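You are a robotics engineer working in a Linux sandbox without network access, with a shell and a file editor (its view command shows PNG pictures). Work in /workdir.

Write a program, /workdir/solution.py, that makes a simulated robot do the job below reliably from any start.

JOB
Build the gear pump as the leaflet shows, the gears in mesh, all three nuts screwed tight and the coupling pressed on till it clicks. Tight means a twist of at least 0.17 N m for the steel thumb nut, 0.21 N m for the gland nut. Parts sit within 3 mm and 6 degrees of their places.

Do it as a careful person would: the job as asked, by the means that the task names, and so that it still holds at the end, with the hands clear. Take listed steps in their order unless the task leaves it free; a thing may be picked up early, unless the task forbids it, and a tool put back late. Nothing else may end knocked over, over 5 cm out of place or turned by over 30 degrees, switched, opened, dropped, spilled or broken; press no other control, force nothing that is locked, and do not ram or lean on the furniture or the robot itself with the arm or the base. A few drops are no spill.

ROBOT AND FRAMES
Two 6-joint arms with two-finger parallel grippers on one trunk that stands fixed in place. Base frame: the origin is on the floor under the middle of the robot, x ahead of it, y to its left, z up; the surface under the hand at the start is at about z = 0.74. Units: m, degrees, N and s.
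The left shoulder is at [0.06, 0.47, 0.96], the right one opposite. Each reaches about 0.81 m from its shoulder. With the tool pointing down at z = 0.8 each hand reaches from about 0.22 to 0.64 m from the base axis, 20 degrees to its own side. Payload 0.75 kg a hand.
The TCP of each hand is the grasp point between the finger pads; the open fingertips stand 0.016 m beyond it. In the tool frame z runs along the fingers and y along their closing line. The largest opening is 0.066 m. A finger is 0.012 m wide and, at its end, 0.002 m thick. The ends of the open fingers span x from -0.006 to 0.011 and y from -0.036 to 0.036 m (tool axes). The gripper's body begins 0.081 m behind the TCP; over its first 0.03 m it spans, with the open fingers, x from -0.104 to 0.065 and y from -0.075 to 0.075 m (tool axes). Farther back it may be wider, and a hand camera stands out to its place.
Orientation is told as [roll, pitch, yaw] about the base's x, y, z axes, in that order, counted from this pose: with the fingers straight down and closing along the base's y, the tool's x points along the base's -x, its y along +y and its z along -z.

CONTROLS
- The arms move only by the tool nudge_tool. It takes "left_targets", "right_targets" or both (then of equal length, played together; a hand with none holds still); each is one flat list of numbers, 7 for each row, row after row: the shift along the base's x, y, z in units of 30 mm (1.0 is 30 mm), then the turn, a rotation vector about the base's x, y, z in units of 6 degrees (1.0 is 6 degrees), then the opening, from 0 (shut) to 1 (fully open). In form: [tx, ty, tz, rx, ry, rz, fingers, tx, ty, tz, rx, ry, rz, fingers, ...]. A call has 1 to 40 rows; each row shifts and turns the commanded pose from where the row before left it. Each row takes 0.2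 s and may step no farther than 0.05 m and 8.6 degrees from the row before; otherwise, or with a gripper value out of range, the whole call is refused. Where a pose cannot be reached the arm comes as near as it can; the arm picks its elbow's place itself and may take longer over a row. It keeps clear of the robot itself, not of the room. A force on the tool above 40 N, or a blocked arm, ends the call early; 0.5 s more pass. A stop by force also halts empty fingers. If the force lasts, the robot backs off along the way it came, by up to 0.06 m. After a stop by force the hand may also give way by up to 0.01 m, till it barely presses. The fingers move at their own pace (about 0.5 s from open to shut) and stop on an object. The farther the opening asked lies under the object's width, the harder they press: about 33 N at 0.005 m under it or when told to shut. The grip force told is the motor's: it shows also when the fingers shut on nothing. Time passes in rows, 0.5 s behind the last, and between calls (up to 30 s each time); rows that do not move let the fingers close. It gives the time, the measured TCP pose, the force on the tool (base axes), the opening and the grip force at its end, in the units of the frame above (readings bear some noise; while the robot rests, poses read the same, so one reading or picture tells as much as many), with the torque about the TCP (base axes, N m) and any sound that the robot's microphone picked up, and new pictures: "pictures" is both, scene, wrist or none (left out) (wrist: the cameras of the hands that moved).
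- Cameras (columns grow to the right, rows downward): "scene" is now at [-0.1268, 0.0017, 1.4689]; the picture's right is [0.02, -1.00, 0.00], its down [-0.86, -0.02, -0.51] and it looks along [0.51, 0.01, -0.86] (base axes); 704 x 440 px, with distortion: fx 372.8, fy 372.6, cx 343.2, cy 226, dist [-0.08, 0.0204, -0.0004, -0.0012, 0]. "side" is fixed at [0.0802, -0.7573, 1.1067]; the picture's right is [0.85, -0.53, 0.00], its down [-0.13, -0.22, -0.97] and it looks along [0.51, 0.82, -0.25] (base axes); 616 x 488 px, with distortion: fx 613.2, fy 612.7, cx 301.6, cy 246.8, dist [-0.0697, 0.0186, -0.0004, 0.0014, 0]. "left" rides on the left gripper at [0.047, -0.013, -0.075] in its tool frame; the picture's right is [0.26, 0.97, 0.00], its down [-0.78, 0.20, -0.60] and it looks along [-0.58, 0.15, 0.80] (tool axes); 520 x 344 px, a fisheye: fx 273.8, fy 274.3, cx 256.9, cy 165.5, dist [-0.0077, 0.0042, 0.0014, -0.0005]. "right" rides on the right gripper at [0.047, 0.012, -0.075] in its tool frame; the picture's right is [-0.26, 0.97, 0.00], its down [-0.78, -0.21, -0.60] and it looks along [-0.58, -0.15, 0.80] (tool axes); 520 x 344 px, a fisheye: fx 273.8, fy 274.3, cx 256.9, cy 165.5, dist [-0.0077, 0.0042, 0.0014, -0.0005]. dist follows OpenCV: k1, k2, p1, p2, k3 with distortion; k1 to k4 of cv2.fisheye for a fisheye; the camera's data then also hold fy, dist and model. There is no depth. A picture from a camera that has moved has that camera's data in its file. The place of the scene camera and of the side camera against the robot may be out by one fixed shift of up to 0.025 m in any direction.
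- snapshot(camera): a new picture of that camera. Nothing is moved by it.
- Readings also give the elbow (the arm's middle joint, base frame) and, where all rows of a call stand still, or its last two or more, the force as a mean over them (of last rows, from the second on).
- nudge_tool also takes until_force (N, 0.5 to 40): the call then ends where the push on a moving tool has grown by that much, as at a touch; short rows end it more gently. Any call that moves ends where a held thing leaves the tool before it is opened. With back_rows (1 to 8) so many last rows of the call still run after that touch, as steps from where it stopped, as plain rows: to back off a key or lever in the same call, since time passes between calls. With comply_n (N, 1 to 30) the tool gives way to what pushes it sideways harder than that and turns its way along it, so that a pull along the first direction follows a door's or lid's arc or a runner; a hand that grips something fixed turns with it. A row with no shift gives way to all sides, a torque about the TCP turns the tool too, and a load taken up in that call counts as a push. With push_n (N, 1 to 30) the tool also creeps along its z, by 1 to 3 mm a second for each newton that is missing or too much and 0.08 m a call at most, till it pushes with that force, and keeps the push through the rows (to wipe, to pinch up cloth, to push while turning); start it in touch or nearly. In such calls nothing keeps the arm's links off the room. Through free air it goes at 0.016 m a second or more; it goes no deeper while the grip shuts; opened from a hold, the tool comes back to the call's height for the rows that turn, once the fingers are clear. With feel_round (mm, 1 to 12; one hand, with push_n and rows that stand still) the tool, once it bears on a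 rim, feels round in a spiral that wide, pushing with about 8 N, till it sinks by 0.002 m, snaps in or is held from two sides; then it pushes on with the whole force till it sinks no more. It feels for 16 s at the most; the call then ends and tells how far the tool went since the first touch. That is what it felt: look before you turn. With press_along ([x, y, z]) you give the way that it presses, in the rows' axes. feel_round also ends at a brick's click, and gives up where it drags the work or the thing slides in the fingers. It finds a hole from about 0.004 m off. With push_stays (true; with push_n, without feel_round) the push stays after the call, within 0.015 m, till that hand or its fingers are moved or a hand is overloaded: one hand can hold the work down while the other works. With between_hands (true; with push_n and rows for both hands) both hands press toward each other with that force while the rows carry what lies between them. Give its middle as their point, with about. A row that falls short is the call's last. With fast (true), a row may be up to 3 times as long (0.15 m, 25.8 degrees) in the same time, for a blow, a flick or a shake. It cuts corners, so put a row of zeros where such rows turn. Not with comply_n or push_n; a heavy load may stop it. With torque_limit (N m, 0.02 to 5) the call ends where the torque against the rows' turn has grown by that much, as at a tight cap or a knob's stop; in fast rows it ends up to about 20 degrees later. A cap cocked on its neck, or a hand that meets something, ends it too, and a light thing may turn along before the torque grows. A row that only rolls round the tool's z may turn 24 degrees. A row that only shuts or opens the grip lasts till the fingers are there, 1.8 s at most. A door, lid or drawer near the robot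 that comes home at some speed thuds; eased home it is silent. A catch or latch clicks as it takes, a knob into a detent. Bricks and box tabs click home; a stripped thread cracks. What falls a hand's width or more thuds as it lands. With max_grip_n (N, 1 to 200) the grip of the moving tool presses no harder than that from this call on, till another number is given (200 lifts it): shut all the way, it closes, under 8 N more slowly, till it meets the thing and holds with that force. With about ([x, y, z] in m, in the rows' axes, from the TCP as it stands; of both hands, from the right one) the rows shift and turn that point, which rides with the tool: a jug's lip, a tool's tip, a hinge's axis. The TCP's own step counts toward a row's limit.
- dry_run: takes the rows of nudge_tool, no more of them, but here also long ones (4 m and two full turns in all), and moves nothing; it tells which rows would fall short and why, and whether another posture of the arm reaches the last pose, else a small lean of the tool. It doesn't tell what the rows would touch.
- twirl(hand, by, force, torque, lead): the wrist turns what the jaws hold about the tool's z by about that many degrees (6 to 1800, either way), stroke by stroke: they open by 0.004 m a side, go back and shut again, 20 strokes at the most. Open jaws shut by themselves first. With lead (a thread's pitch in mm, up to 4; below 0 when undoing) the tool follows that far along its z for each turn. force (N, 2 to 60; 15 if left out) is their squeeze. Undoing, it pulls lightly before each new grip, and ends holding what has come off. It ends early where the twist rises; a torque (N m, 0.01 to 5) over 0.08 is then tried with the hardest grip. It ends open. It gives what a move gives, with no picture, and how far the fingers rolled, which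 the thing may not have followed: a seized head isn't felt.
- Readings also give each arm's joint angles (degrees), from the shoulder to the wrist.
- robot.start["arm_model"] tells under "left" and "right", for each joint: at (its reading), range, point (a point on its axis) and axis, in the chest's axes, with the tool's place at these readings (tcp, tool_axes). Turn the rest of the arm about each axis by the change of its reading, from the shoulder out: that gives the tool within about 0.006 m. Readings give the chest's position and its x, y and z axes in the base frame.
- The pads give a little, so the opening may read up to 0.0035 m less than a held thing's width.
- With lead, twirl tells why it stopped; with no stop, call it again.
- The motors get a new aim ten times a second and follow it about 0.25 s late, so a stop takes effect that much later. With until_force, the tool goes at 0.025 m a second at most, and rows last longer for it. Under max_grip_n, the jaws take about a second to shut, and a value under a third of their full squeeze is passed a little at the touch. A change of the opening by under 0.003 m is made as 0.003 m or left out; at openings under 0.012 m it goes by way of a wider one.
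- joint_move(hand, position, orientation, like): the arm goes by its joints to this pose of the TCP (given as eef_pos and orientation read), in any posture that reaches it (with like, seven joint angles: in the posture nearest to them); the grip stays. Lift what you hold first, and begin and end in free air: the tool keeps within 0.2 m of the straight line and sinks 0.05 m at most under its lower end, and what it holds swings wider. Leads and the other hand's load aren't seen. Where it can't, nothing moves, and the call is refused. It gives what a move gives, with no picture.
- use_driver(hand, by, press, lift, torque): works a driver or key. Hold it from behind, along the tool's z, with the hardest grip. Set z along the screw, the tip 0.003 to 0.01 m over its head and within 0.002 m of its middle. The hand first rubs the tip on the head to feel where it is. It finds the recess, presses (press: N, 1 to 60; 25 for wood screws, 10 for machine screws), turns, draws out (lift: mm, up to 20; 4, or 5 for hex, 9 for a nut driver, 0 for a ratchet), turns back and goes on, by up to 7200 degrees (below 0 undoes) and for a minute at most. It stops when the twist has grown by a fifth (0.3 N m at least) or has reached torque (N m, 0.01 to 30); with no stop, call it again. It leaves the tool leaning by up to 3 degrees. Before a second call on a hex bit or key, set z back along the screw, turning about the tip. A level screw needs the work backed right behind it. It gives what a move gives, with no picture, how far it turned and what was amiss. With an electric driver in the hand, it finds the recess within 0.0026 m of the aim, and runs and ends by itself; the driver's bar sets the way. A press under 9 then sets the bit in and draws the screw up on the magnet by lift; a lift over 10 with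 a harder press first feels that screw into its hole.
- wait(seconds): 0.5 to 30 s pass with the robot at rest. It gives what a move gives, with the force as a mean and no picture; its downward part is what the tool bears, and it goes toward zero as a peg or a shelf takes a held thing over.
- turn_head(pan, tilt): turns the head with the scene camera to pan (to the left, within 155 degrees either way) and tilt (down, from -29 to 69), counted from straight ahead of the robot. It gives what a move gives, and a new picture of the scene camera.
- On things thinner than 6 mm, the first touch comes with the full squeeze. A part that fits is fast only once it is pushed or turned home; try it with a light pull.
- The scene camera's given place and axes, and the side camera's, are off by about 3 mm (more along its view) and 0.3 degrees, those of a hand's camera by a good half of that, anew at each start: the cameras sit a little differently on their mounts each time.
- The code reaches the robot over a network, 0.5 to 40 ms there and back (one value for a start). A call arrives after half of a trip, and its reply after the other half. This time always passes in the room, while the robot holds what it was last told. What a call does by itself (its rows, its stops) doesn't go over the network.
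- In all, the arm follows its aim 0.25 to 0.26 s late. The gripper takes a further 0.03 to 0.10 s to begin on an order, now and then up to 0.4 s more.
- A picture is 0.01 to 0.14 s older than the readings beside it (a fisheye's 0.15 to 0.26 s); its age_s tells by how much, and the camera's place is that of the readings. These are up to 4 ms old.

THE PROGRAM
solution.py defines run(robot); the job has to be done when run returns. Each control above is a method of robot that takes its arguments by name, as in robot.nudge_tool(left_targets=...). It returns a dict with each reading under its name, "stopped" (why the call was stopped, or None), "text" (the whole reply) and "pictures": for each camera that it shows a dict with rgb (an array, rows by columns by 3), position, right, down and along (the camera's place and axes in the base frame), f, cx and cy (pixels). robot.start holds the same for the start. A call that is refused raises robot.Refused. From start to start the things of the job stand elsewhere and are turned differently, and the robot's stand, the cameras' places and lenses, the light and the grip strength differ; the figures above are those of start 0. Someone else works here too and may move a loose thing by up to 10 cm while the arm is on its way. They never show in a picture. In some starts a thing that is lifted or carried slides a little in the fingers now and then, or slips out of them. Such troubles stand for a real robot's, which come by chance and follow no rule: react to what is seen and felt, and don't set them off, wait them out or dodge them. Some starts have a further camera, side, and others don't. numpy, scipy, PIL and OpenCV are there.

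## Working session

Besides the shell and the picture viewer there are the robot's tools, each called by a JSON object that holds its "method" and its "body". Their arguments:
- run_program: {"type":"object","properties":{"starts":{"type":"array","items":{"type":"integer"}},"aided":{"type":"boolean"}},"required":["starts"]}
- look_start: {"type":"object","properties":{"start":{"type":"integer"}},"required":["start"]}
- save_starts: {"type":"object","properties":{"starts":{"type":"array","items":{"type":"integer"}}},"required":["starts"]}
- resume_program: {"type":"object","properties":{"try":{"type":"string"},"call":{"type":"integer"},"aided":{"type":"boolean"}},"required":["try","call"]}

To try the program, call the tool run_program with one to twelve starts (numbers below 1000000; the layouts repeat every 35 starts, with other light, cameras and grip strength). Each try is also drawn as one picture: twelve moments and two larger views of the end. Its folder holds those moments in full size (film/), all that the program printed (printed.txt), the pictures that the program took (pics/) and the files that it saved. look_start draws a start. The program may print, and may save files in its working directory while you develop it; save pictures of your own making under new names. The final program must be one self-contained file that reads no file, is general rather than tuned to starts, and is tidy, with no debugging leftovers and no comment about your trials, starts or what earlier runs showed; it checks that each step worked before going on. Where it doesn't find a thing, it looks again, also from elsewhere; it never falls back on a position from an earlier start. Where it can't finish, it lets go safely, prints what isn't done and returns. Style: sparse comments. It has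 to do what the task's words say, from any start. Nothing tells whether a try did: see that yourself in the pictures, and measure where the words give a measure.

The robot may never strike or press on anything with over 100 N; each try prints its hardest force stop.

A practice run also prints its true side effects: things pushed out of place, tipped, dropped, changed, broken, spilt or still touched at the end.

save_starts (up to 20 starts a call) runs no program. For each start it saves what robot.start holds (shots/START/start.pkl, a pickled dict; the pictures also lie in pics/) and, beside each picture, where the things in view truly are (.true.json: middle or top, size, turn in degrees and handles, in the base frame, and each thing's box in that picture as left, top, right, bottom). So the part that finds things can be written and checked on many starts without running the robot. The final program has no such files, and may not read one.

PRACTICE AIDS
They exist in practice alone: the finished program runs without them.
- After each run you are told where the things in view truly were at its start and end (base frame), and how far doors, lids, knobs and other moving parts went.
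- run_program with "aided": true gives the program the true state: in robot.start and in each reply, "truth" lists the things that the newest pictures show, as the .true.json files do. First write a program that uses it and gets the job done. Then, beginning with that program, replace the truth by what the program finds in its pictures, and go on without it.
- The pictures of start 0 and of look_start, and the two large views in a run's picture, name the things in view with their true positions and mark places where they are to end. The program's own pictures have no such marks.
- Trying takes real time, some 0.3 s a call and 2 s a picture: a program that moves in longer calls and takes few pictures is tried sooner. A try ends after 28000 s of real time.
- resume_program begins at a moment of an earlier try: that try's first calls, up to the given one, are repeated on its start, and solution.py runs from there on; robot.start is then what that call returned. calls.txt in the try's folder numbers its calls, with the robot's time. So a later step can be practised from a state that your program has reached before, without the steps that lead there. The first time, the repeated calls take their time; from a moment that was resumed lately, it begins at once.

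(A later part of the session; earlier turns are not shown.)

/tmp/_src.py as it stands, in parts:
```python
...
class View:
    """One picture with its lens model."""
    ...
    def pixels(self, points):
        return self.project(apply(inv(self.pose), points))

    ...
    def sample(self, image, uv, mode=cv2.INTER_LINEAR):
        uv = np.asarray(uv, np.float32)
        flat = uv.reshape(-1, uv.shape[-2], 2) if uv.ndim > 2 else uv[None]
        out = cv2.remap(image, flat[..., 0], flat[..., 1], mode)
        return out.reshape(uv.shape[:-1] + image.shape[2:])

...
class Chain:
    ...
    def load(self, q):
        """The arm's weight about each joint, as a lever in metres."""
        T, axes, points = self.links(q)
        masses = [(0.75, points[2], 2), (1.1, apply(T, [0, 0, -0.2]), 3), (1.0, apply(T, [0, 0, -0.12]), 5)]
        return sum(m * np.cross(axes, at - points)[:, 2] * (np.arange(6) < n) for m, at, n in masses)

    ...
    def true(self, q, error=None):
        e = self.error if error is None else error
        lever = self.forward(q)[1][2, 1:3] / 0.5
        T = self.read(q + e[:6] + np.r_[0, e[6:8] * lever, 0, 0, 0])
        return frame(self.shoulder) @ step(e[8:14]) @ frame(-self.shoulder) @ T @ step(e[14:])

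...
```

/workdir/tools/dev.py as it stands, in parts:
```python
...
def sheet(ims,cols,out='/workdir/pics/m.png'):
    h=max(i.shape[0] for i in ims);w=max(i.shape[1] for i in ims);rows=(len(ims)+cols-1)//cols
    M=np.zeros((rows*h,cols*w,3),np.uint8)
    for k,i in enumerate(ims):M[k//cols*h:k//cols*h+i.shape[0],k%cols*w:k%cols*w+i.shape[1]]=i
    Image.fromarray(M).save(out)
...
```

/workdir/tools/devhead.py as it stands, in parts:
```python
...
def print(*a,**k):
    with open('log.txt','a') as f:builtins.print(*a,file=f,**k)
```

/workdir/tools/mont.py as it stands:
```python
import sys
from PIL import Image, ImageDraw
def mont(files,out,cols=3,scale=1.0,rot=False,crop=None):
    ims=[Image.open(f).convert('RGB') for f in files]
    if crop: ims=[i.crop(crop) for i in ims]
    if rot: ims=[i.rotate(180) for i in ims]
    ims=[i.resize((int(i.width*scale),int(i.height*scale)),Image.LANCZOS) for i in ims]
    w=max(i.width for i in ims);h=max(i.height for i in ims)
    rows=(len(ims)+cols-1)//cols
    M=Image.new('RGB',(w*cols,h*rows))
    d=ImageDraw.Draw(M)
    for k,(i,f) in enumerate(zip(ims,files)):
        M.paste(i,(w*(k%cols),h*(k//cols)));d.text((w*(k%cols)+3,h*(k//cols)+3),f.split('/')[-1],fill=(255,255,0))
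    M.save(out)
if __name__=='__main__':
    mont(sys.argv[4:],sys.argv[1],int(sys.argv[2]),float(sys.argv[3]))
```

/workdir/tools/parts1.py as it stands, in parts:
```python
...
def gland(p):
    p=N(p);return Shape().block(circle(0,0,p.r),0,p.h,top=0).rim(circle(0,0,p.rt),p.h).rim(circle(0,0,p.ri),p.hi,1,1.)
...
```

```bash
cd /workdir
for n in 12 19 20 21 22 25; do echo "--- exp$n"; cat exp$n.py; done
```

```text
--- exp12
def run(robot):
    robot=Logged(robot);B=aided_bench(robot);L,R=B.left,B.right
    B.park(R);B.calibrate(L);QUIET[0]=0
    for th,seat,h2,lean,depth,tilt,back in[(B.get('bush')[0],(0,-12.5),-20,42,4.5,8,3.5),(B.get('bush')[1],(0,12.5),-18,42,4.5,8,3.5),(B.get('pin')[0],(14,-36),None,0,11,0,.7),(B.get('pin')[1],(14,36),None,0,11,0,.7)]:
        if 'pin' in th.name:th.grip=18*MM
        for k in range(3):
            p=B.plan(L,th,B.on_jig(*seat,42-depth+1.5),*([(lean,)] if lean else []));print(th.name,np.array(p)/DEG)
            held=centred(B.take(L,th,p[1],p[0]))
            if L.width>.004:break
            L.grip(.03);t=min([t for t in robot.nudge_tool(left_targets=[0,0,0,0,0,0,.5],pictures='both')['truth'] if t['name']==th.name],key=lambda t:np.linalg.norm(np.array(t['centre'])-th.pose[:3,3]));th.pose=upright([*t['centre'][:2],.74])
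        held=lift(B,L,th,held);S=B.on_jig(*seat,42,h2*DEG if h2 else p[2])
        peg(B,L,th,held,S,depth,tilt,back);release(B,L,th,S);th.pose=B.on_jig(*seat,28)
    B.park(L);B.calibrate(R)
    save_state(B,'pins')
--- exp19
def case_on(B,A,th):
    robot=B.robot;held=take_case(B,A,th)
    S=B.on_jig(0,0,STUD_TOP);N=np.array([0,-54*MM,0]);F=-N
    def at(z,tilt=0,yaw=0,x=0,y=0):return S@frame(N+np.array([x,y,z])*MM,rot([tilt*DEG,0,yaw*DEG]))@frame(-N)@inv(held)
    def where(tag):
        T=inv(S)@A.pose@held;n,f=(apply(T,N)-N)/MM,(apply(T,F)-F)/MM
        print(f'  {tag:6s} #{robot.n}',n.round(1),f.round(1),'roll %.1f'%(rotvec(T[:3,:3])[1]/DEG),A.force.round(0));return n,f
    def see():
        nonlocal held
        th.pose=A.pose@held;v=A.look();B.see_jig(A,v);g=A.pose@held;things=[(CASE,HERE)]
        f=fit(v,g,spread(.5,.5,.5,1,1,.5),things,[],4);debug('case',v,g,f,things);held=inv(A.pose)@f.pose
    B.travel(A,at(45,4,0,-5,-5));A.line(at(28,4,0,-5,-5));see();A.line(at(16,4,0,-4,-4),.006);see();where('high')
    m=Mouth(A,at(0,4),apply(held,N))
    if not rake(B,m):raise Trouble('near hole')
    n,f=where('in');x,y=n[:2]
    A.follow([at(-6,t,0,x,y) for t in np.linspace(4,-1,7)[1:]],free=False);n,f=where('level')
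    for a in(1,-1,2,-2,3,-3):
        if f[2]<-2.5:break
        y0=-(f[0]-n[0])/108/DEG;A.follow([at(-6,-1,u,x,y) for u in np.linspace(y0,a,6)[1:]],free=False);n,f=where('yaw%d'%a)
    if f[2]>-2.5:raise Trouble('far hole')
    for z in(-12,-20,-30,-40):
        A.line(at(z,0,-(f[0]-n[0])/108/DEG,*n[:2]),.002,free=False);n,f=where('z%d'%z)
    A.grip(.052);A.carry(0);A.line(shifted(A.pose,[0,0,.02]),.005);A.line(shifted(A.pose,[0,0,.03]),.015)
    th.pose=B.on_jig(0,0,42);B.spot(A,th,spread(1,1,3,1,1,1),8);print('seat',show(unstep(inv(B.on_jig(0,0,42))@th.pose)))
    th.pose=B.on_jig(0,0,42);B.park(A)
def run(robot):
    robot=Logged(robot);B=load_state(robot,BLOB);L,R=B.left,B.right;QUIET[0]=1
    case_on(B,R,B.get('case')[0]);save_state(B,'case')
--- exp20
def gear_in(B,A,th,y,phase=None):
    robot=B.robot;S=B.on_jig(0,y,47,phase or 0);seat=B.on_jig(0,y,31,phase or 0);foot=np.array([0,0,.011]);th.width=8*MM
    c,p=plan2(B,A,th,seat,(34,38,42,45),None if phase is None else 36*DEG,slack=5*MM,puts=np.arange(-90,15,4)*DEG);print(th.name,c,np.array(p)/DEG,A.chain.posture(th.grasp(seat,p[2],p[0]))/DEG)
    held=centred(B.take(A,th,p[1],p[0]),th.grip);A.carry(.8,held[:3,3])
    A.line(shifted(A.pose,[0,0,.02]),.004);A.line(shifted(A.pose,[0,0,.03]),.015);th.pose=None
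    held=inhand2(B,A,th,held,A.look(),3)
    if phase is None:
        T=leaning([0,0,0],p[2],p[0])@held;S=B.on_jig(0,y,47,yaw_of(T))
    else:
        T=leaning([0,0,0],p[2],p[0])@held;S=B.on_jig(0,y,47,yaw_of(T)+wrap(phase-yaw_of(T),36*DEG))
    way=-10*DEG;tilt=4;S0=S
    def mouth(t=tilt):return Mouth(A,tipped(S,foot,way,t)@inv(held),apply(held,foot),way)
    B.travel(A,mouth().at(-3,0,55),B.table+.17);A.line(mouth().at(-3,0,38));B.see_jig(A)
    for k,turn in enumerate((0,0,7,-7,14,-14) if phase is not None else (0,0,0,0)):
        S=S0@upright([0,0,0],turn*DEG)
        A.line(mouth().at(-3,0,20),.006);A.line(mouth().at(-3,0,12),.004);v=A.look();B.see_jig(A,v);held=inhand2(B,A,th,held,v,2)
        m=mouth();rake(B,m,short=2,reach=2,need=1.5);w=m.miss();truth(robot,th.name)
        if w[2]<-.8:
            A.follow([mouth(t).at(w[0],w[1],w[2]-1-3*(1-t/tilt)) for t in np.linspace(tilt,0,6)[1:]],free=False);m=mouth(0);m.say('up')
            for z in(-9,-14,-19):
                w=m.miss();A.line(m.at(*w[:2],z),.0015,free=False);m.say('down')
                if m.miss()[2]>z+4.5:break
            if m.miss()[2]<-9:break
    else:raise Trouble('gear')
    T=A.pose@held;A.grip(th.width+6*MM);A.carry(0);A.line(shifted(A.pose,[0,0,.012]),.004);A.line(shifted(A.pose,np.array([0,0,.02])-A.pose[:3,2]*.02),.01)
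    th.pose=B.on_jig(0,y,31,yaw_of(T));g=th.pose;B.spot(A,th,spread(.4,.4,2,.3,.3,4),0);truth(robot,th.name);th.pose=B.on_jig(0,y,31,yaw_of(th.pose))
def run(robot):
    robot=Logged(robot);B=load_state(robot,BLOB);L,R=B.left,B.right;QUIET[0]=0
    d,i=B.get('drive')[0],B.get('idler')[0]
    gear_in(B,L,d,12.5);print('phase',yaw_of(d.pose)/DEG);save_state(B,'drive')
    # a tooth of the drive gear at -90+e needs a gap of the idler at 90-e
    gear_in(B,L,i,-12.5,18*DEG-yaw_of(d.pose));B.park(L);save_state(B,'gears')
--- exp21
def take_cover(B,A,th,rel=45,lean=45):
    th.handle=(0,.0125);th.grip=12*MM;lean*=DEG
    def G(z=0):return shifted(th.grasp(th.pose,yaw_of(th.pose)+rel*DEG,lean),[0,0,z*MM])
    A.opening=.04
    B.travel(A,G());A.line(shifted(G(70),-G()[:3,2]*[.03,.03,0]),.02);B.spot(A,th,spread(4,4,.7,.2,.2,3),20)
    A.line(G(40));A.line(G(22),.005);B.spot(A,th,spread(1,1,.7,.2,.2,1),6)
    B.descend(A,G(),pace=.004);report(A,G(),'down');B.spot(A,th,spread(1,1,.7,.2,.2,1),0)
    A.grip(0);report(A,G(),'shut');B.spot(A,th,spread(2,2,.7,.2,.2,2),8);return inv(A.pose)@th.pose
def run(robot):
    robot=Logged(robot);B=load_state(robot,BLOB);L,R=B.left,B.right;QUIET[0]=0
    th=B.get('cover')[0];A=R
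    held=take_cover(B,R,th);save_state(B,'grip');print('held',held.tolist())
    z0=A.pose[2,3]
    def st(tag):print(tag,robot.n,'z',((A.pose[2,3]-z0)/MM).round(1),'r',np.linalg.norm((A.pose@held)[:2,3]-A.chain.shoulder[:2]).round(3),(A.q/DEG).round(1),((A.aim-A.q)/DEG).round(2),A.force)
    A.carry(3.5,apply(held,[0,0,.008]))
    for k in range(4):
        A.line(shifted(A.pose,[0,0,.008]),.004,free=False);st('lift')
    th.pose=A.pose@held;B.spot(A,th,spread(1,1,1,2,2,1),8);truth(robot,'cover')
    inward=unit((A.chain.shoulder-A.pose[:3,3])*[1,1,0])
    for k in range(4):
        A.line(shifted(A.pose,inward*.02),.005,free=False);st('in')
    for k in range(3):
        A.line(shifted(A.pose,[0,0,.02]),.005,free=False);st('lift')
    th.pose=A.pose@held;B.spot(A,th,spread(1,1,1,2,2,1),8);truth(robot,'cover')
--- exp22
def cover_on(B,A,th,held):
    robot=B.robot;N=np.array([0,12.5*MM,0]);F=np.array([0,-54*MM,0]);S=B.on_jig(0,0,0)
    def at(z,yaw=0,x=0,y=0):return S@frame(N+np.array([x,y,z])*MM,rot([0,0,yaw*DEG]))@frame(-N)@inv(held)
    def where(tag):
        T=inv(S)@A.pose@held;n=(apply(T,N)-N)/MM
        print(f'  {tag:6s} #{robot.n}',n.round(1),(rotvec(T[:3,:3])/DEG).round(1),A.force.round(0),(A.q[1:3]/DEG).round(1),((A.aim-A.q)/DEG).round(1));return n,rotvec(T[:3,:3])/DEG
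    def see():
        nonlocal held
        v=A.look();g=A.pose@held;things=[(COVER,HERE)]
        f=fit(v,g,spread(.5,.5,.5,2,2,.5),things,[],4);debug('cover',v,g,f,things);held=inv(A.pose)@f.pose;th.pose=f.pose
        doubt=A.chain.doubt(A.q,B.jig.pose)[1];things=[(JIG,HERE),(CASE,upright([0,0,.042])),(DRIVE,upright([0,.0125,.030],yaw_of(B.get('drive')[0].pose)))]
        f=fit(v,B.jig.pose,spread(3,3,3,1,1,1),things,[(COVER,th.pose)],6);debug('jig',v,B.jig.pose,f,things,[(COVER,th.pose)])
    th.pose=None
    B.travel(A,at(145,0,-4,-4),B.table+.19);where('over');A.line(at(132,0,-3,-3),.006);see();where('high');A.line(at(121,0,-2,-2),.004);see();where('high')
    m=Mouth(A,at(112),apply(held,N))
    save_state(B,'hover');print(held.tolist());ok=pecks(B,m);truth(robot,'cover');truth(robot,'drive');see()
    if not ok:raise Trouble('shaft')
    for z in(103,96,89,83,78,73,68,62,56):
        n,r=where('z');A.line(at(z,0,*(n[:2]*.7)),.002,free=False)
        if z in(89,78,56):see();truth(robot,'cover')
    where('end')
    A.grip(.03);A.carry(0);A.line(shifted(A.pose,[0,0,.004]),.004);A.line(shifted(A.pose,-A.pose[:3,2]*.04),.01);A.line(shifted(A.pose,[0,0,.04]))
    th.pose=B.on_jig(0,0,58);B.spot(A,th,spread(1,1,3,1,1,1),8);print('seat',show(unstep(inv(B.on_jig(0,0,58))@th.pose)));truth(robot,'cover')
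    th.pose=B.on_jig(0,0,58);B.park(A)
def run(robot):
    robot=Logged(robot);B=load_state(robot,BLOB);L,R=B.left,B.right;QUIET[0]=0
    th=B.get('cover')[0];A=R;held=inv(A.pose)@th.pose
    z0=A.pose[2,3]
    def st(tag):print(tag,robot.n,'z',((A.pose[2,3]-z0)/MM).round(1),'r',np.linalg.norm((A.pose@held)[:2,3]-A.chain.shoulder[:2]).round(3),(A.q/DEG).round(1),((A.aim-A.q)/DEG).round(2),A.force)
    A.carry(5.5,apply(held,[0,0,.006]))
    inward=unit((A.chain.shoulder-A.pose[:3,3])*[1,1,0]);P=A.pose
    for k in range(5):
        A.line(shifted(P,inward*.02*(k+1)+UP*.004),.005,free=False);st('in')
    A.line(shifted(A.pose,[0,0,.03]),.006);st('lift')
    A.line(shifted(A.pose,[0,0,.03]),.01);st('lift')
    th.pose=A.pose@held;B.spot(A,th,spread(1,1,1,2,2,1),8);held=inv(A.pose)@th.pose
    cover_on(B,A,th,held);save_state(B,'cover')
--- exp25
def run(robot):
    robot=Logged(robot);B=load_state(robot,BLOB);L,R=B.left,B.right;QUIET[0]=0
    th=B.get('thumb')[0];A=L;lean=38*DEG;h1,h2=-10*DEG,-85*DEG;S=B.on_jig(0,54,80);z=68
    def about(h,z):return th.grasp(B.on_jig(0,54,z),h,lean)
    def say(tag):
        print(f'  {tag:6s} #{robot.n} t{A.reply["time"]:.0f}',((A.pose[:3,3]-about(heading_of(A.pose),z)[:3,3])/MM).round(1),'h',round(heading_of(A.pose)/DEG,1),'F',A.force.round(0),'M',A.reply[A.side+'_moment'],round(A.width/MM,1),nut_truth(robot,'thumb',S[:3,3]))
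    def turn(limit,pace=8,far=None):
        h=heading_of(A.pose);e=h2 if far is None else max(h2,h-far*DEG)
        return A.follow([about(a,z) for a in np.linspace(h,e,int((h-e)/DEG/pace)+2)[1:]],free=False,**(dict(torque_limit=limit) if limit else {}))
    def back():
        A.grip(.03)
        h=heading_of(A.pose);A.follow([about(a,z) for a in [*np.linspace(h,h1+8*DEG,int(abs(h1-h)/DEG/7.5)+3)[1:],h1+4*DEG,h1]]);A.grip(0)
    for limit in(.2,.25,.3,.35,.4,.5):
        back();say('back');turn(limit,1.5,24);say('lim %s'%limit)
    A.grip(.03);A.line(shifted(A.pose,[0,0,.03]),.006);A.carry(0);th.pose=B.on_jig(0,54,68);dump(A.look(),[]);say('done')
    th=B.get('seal')[0];lean=38*DEG;h=-40*DEG;held=fetch(B,A,th,lean,.05)
    S=B.on_jig(0,12.5,112,yaw_of(leaning([0,0,0],h,lean)@held))
    mouth=lambda:Mouth(A,S@inv(held),held[:3,3])
    B.travel(A,mouth().at(-3,0,35),B.table+.18);A.line(mouth().at(-3,0,20),.008);A.line(mouth().at(-3,0,10),.004);v=A.look();held=inhand2(B,A,th,held,v)
    m=mouth();ok=rake(B,m,short=2.5,reach=2.5,need=1.5);dump(A.look(),[]);m.say('in');print(nut_truth(robot,'seal',S[:3,3]))
    if not ok:return
    for d in(-10,-18,-26,-32,-37):
        w=m.miss();A.line(m.at(*w[:2],d),.002,free=False);dump(A.look(),[]);m.say('down%d'%d);print(nut_truth(robot,'seal',S[:3,3]))
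    A.grip(.024);A.line(shifted(A.pose,[0,0,.004]),.004);A.line(shifted(A.pose,-A.pose[:3,2]*.03),.01);dump(A.look(),[]);print(nut_truth(robot,'seal',S[:3,3]))
    save_state(B,'seal')
```

```bash
cd /workdir; python3 tools/mont.py /tmp/m.png 4 0.6 $(for n in 0 1 2 3 5 8 12 17 21 26 30 33; do echo shots/$n/pics/000_scene.png; done)
```

```text
(no output)
```

View /tmp/m.png

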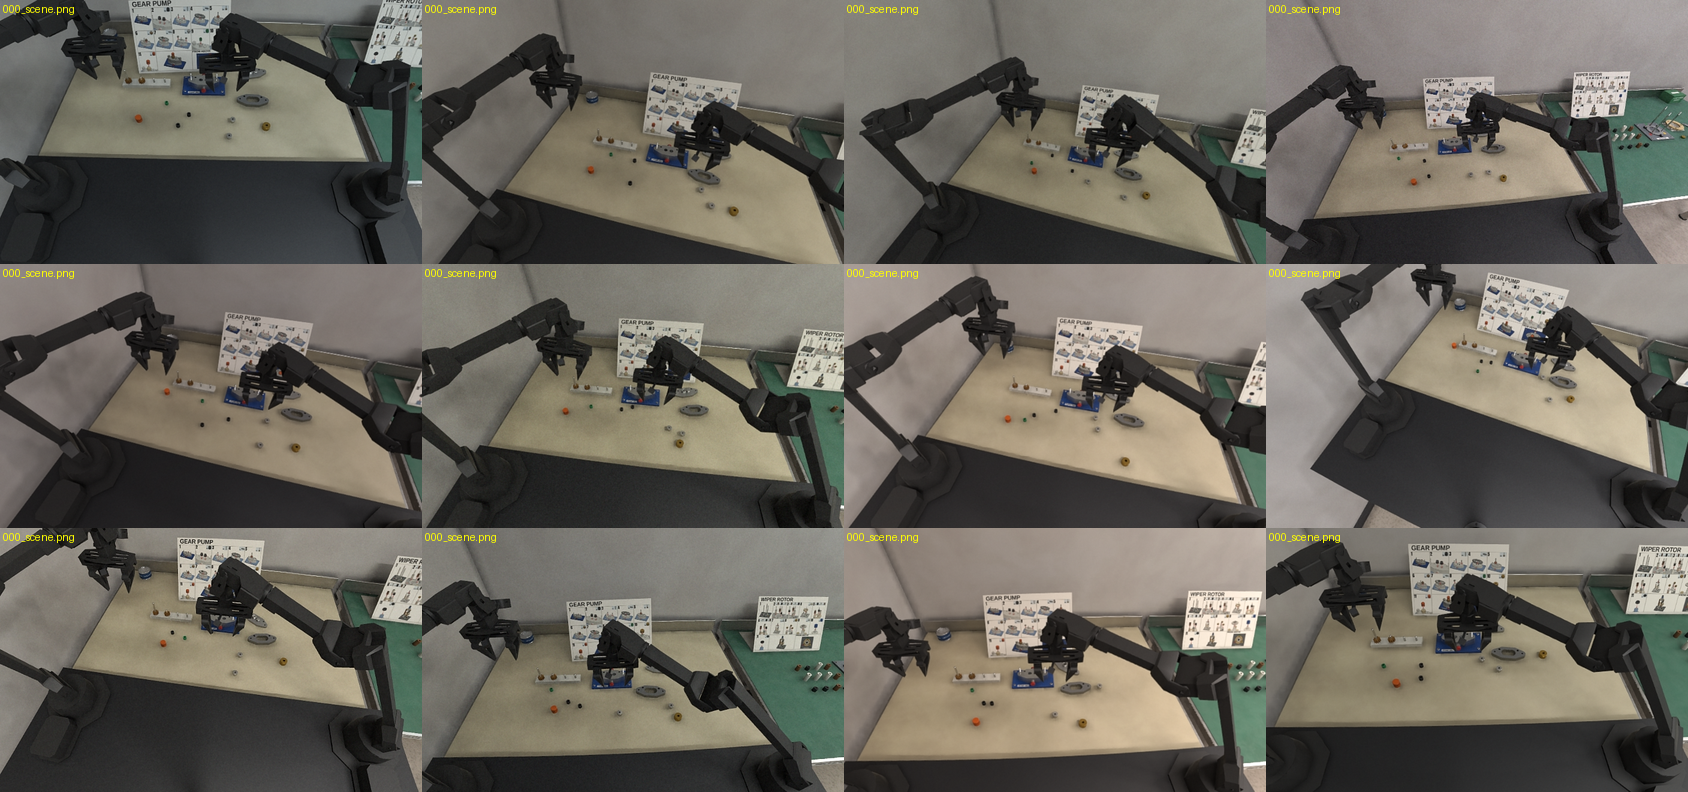

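```bash
cd /workdir; cat tools/dev.py | head -30; cat > /tmp/col.py <<'E'
import sys;sys.path.insert(0,'/workdir/tools')
from dev import *
import json,pickle
from collections import defaultdict
S=defaultdict(list);BG=[];tiles=[]
for n in range(35):
    st=pickle.load(open(f'/workdir/shots/{n}/start.pkl','rb'));v=View(st['pictures']['scene'])
    T=json.load(open(f'/workdir/shots/{n}/pics/000_scene.true.json'))['things']
    row=[]
    for t in T:
        if 'box' not in t or 'leaflet' in t['name']:continue
        x0,y0,x1,y1=t['box'];cx,cy=(x0+x1)/2,(y0+y1)/2
        if min(cx,cy)<30 or cy>400 or cx>670:continue
        w,h=x1-x0,y1-y0
        core=v.rgb[int(cy-h*.25):int(cy+h*.25)+1,int(cx-w*.25):int(cx+w*.25)+1].reshape(-1,3)
        bg=np.median(v.rgb[int(cy-25):int(cy+25),int(cx-28):int(cx+28)].reshape(-1,3),0)
        if bg.mean()<80:continue
        S[t['name']].append(np.median(core,0)/bg);BG.append(bg)
for k,a in S.items():
    a=np.array(a);l=np.log(a);print(f'{k:16s}',len(a),np.median(a,0).round(2),'L',np.percentile(l.mean(1),[5,50,95]).round(2),'r-g',np.percentile(l[:,0]-l[:,1],[5,50,95]).round(2),'b-g',np.percentile(l[:,2]-l[:,1],[5,50,95]).round(2))
print(np.percentile(BG,[2,50,98],axis=0))
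E
python3 /tmp/col.py; grep -l turn_head runs/*/calls.txt
```

```text
import sys,pickle,glob,json,os
sys.path.insert(0,'/workdir/tools')
def load_src(pattern='[a-y]_*.py'):
    g={}
    code=''.join(open(f).read() for f in sorted(glob.glob('/workdir/src/'+pattern)))
    open('/tmp/_src.py','w').write(code)
    exec(compile(code,'/tmp/_src.py','exec'),g);return g
globals().update({k:v for k,v in load_src().items() if not k.startswith('__')})
from PIL import Image
np.set_printoptions(precision=2,suppress=True,linewidth=200)
def bright(v): return (255*(v.rgb/max(120,np.percentile(v.rgb,98))).clip(0,1)**.7).astype(np.uint8)
def draw(v,items,scale=2,crop=None,mask=True,text=''):
    im=bright(v)
    if mask: im[v.free==0]=(im[v.free==0]*[.8,.8,1]).astype(np.uint8)
    x0,y0,x1,y1=crop or (0,0,im.shape[1],im.shape[0])
    im=cv2.resize(im[y0:y1,x0:x1],None,fx=scale,fy=scale,interpolation=cv2.INTER_CUBIC)
    for it in items:
        pose,things=it[:2];screens=it[2] if len(it)>2 else ()
        T=inv(v.pose)@pose;o=Outline(v,T,things,[(s,inv(pose)@p) for s,p in screens])
        if not len(o):continue
        off,q=o.match(v,1.5)
        for u,a,b in zip(o.uv,off,q):
            c=(0,255,0) if abs(a)<.8 and b>.4 else (255,0,0)
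            p=((u-[x0,y0])+.5)*scale-.5
            cv2.circle(im,(int(p[0]*16),int(p[1]*16)),int(8*max(1,scale*.5)),c,-1,cv2.LINE_AA,4)
    cv2.putText(im,text,(3,14),0,.5,(255,255,0),1,cv2.LINE_AA)
    return im
def sheet(ims,cols,out='/workdir/pics/m.png'):
    h=max(i.shape[0] for i in ims);w=max(i.shape[1] for i in ims);rows=(len(ims)+cols-1)//cols
    M=np.zeros((rows*h,cols*w,3),np.uint8)
dowel pin        17 [0.85 0.88 0.98] L [-0.22 -0.1   0.01] r-g [-0.06 -0.04 -0.01] b-g [0.07 0.09 0.11]
carbon bush      68 [0.21 0.2  0.2 ] L [-1.91 -1.59 -1.33] r-g [-0.07  0.    0.12] b-g [-0.11  0.    0.1 ]
gear case        35 [0.64 0.66 0.7 ] L [-0.52 -0.4  -0.24] r-g [-0.05 -0.03 -0.01] b-g [0.04 0.07 0.09]
drive gear       35 [0.81 0.79 0.76] L [-0.3  -0.24 -0.12] r-g [0.01 0.03 0.06] b-g [-0.06 -0.03 -0.  ]
idler gear       35 [0.62 0.48 0.32] L [-0.92 -0.79 -0.59] r-g [0.21 0.26 0.29] b-g [-0.51 -0.41 -0.33]
pump cover       21 [0.74 0.76 0.86] L [-0.81 -0.24  0.05] r-g [-0.05 -0.03  0.  ] b-g [-0.02  0.11  0.14]
shaft seal       35 [0.26 0.56 0.41] L [-1.11 -0.95 -0.8 ] r-g [-0.91 -0.76 -0.56] b-g [-0.43 -0.33 -0.25]
steel thumb nut  70 [0.73 0.75 0.82] L [-0.35 -0.27 -0.17] r-g [-0.04 -0.03 -0.  ] b-g [0.05 0.1  0.12]
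gland nut        35 [0.67 0.55 0.28] L [-0.83 -0.75 -0.69] r-g [0.18 0.18 0.2 ] b-g [-0.74 -0.69 -0.61]
shaft coupling   35 [1.1  0.54 0.25] L [-0.69 -0.63 -0.59] r-g [0.66 0.71 0.75] b-g [-0.83 -0.77 -0.7 ]
[[104.25  98.    85.7 ]
 [139.   128.5  107.  ]
 [179.   164.3  140.3 ]]
runs/004_start0/calls.txt
```

```bash
cd /workdir; cat > /tmp/tv.py <<'E'
import sys;sys.path.insert(0,'/workdir/tools')
from dev import *
ims=[]
for n in (1,3,8,17):
    st=pickle.load(open(f'/workdir/shots/{n}/start.pkl','rb'));v=View(st['pictures']['scene'])
    g=np.stack(np.meshgrid(np.arange(.85,.17,-.0015),np.arange(.6,-.5,-.0015),[.748],indexing='ij'),-1)[:,:,0]
    im=v.sample(v.rgb,v.pixels(g));ims.append((im/np.median(im[200:400,200:500],axis=(0,1))*150).clip(0,255).astype(np.uint8))
sheet(ims,2,'/tmp/m.png')
E
python3 /tmp/tv.py
```

```text
(no output)
```

View /tmp/m.png

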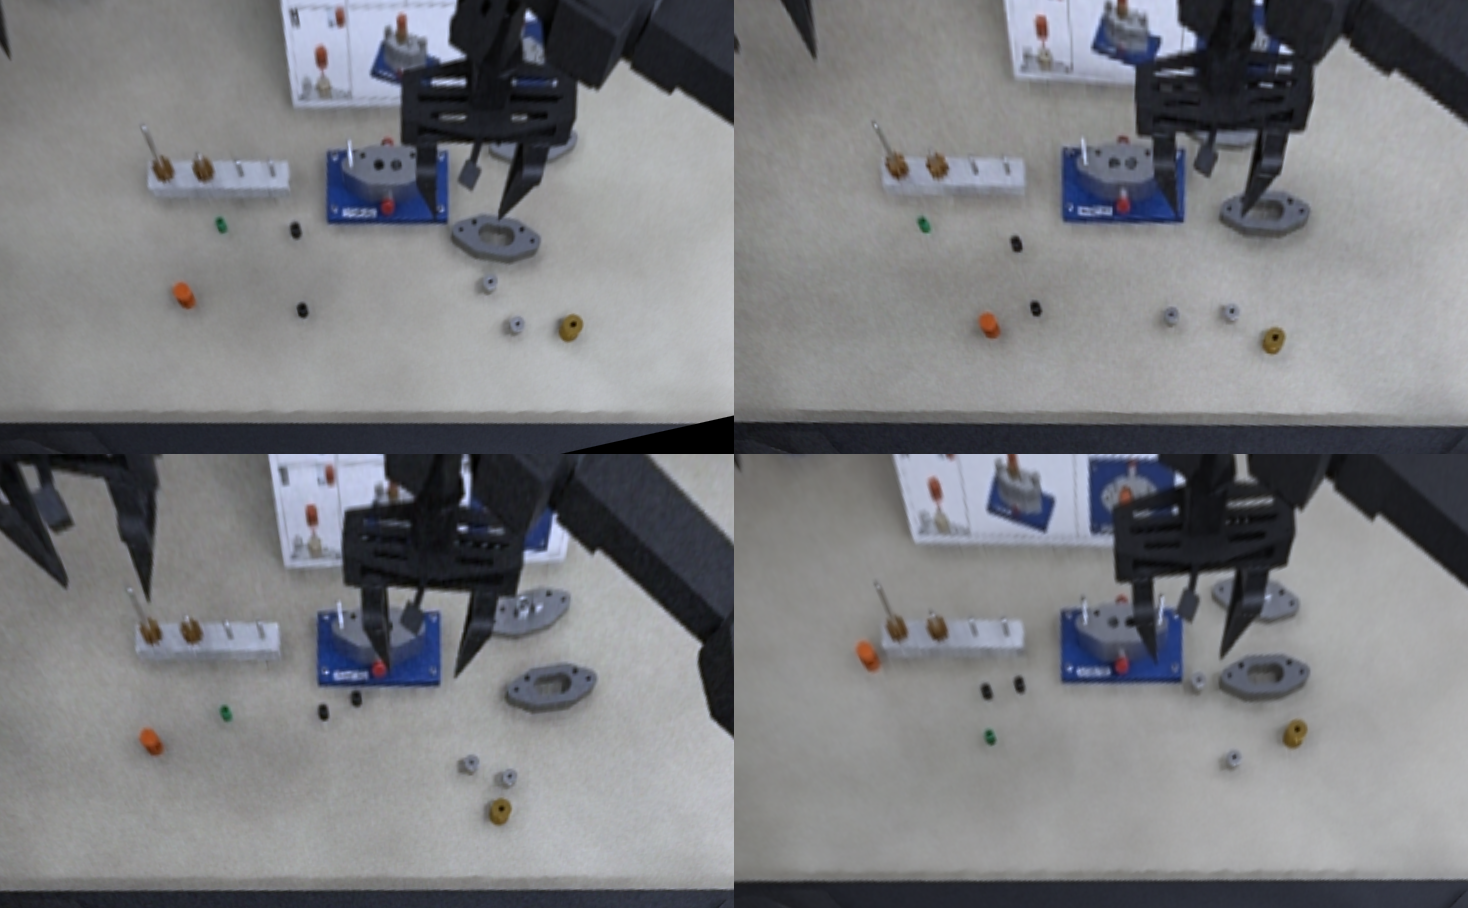

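```bash
cd /workdir; python3 - <<'E'
import json,glob
for n in range(35):
    out=None;cov=None
    for f in glob.glob(f'shots/{n}/pics/*.true.json'):
        for t in json.load(open(f))['things']:
            if 'gear pump leaflet' in t['name']:out=t
            if 'cover' in t['name']:cov=t
    if n%3==0 or out is None:print(n,out and (out['centre'],out['size'],out['yaw'],out['tilt'],out['foot_top_z']),cov and (cov['centre'][:2],cov['yaw']))
names=set()
for f in glob.glob('shots/*/pics/*.true.json'):
    for t in json.load(open(f))['things']:names.add(t['name'])
print(names)
E
cat tools/devhead.py | grep -n "leaflet"; ls runs/004_start0/pics | head -30
```

```text
0 None ([0.658, -0.192], -77.0)
1 None ([0.642, -0.192], -85.0)
2 None ([0.65, -0.183], -86.0)
3 None ([0.664, -0.125], -94.0)
4 None ([0.625, -0.217], -81.0)
5 None ([0.652, -0.167], -80.0)
6 None ([0.649, -0.207], -78.0)
7 None ([0.657, -0.132], -82.0)
8 None ([0.628, -0.193], -72.0)
9 None ([0.659, -0.118], -117.0)
10 None ([0.674, -0.137], -97.0)
11 None ([0.686, -0.14], -102.0)
12 None ([0.643, -0.144], -106.0)
13 None ([0.65, -0.168], -70.0)
14 None ([0.656, -0.183], -127.0)
15 None ([0.628, -0.171], -127.0)
16 None ([0.636, -0.159], -121.0)
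17 None ([0.646, -0.174], -102.0)
18 None ([0.655, -0.089], -118.0)
19 None ([0.614, -0.134], -88.0)
20 None ([0.682, -0.185], -77.0)
21 None ([0.627, -0.14], -126.0)
22 None ([0.687, -0.199], -87.0)
23 None ([0.62, -0.143], -67.0)
24 None ([0.613, -0.142], -124.0)
25 None ([0.61, -0.232], -105.0)
26 None ([0.638, -0.204], -98.0)
27 None ([0.651, -0.185], -119.0)
28 None ([0.639, -0.211], -89.0)
29 None ([0.614, -0.192], -78.0)
30 None ([0.639, -0.129], -129.0)
31 None ([0.688, -0.189], -90.0)
32 None ([0.635, -0.126], -131.0)
33 None ([0.668, -0.103], -111.0)
34 None ([0.663, -0.105], -124.0)
{'gear case', 'carbon bush', 'shaft seal', 'idler gear', 'shaft coupling', 'gland nut', 'steel thumb nut', 'pump cover', 'dowel pin', 'drive gear'}
000_left.json
000_left.png
000_right.json
000_right.png
000_scene.json
000_scene.png
000_side.json
000_side.png
001_right.json
001_right.png
001_scene.json
001_scene.png
002_scene.json
002_scene.png
003_left.json
003_left.png
004_left.json
004_left.png
005_left.json
005_left.png
007_left.json
007_left.png
008_left.json
008_left.png
009_left.json
009_left.png
010_left.json
010_left.png
012_left.json
012_left.png
```

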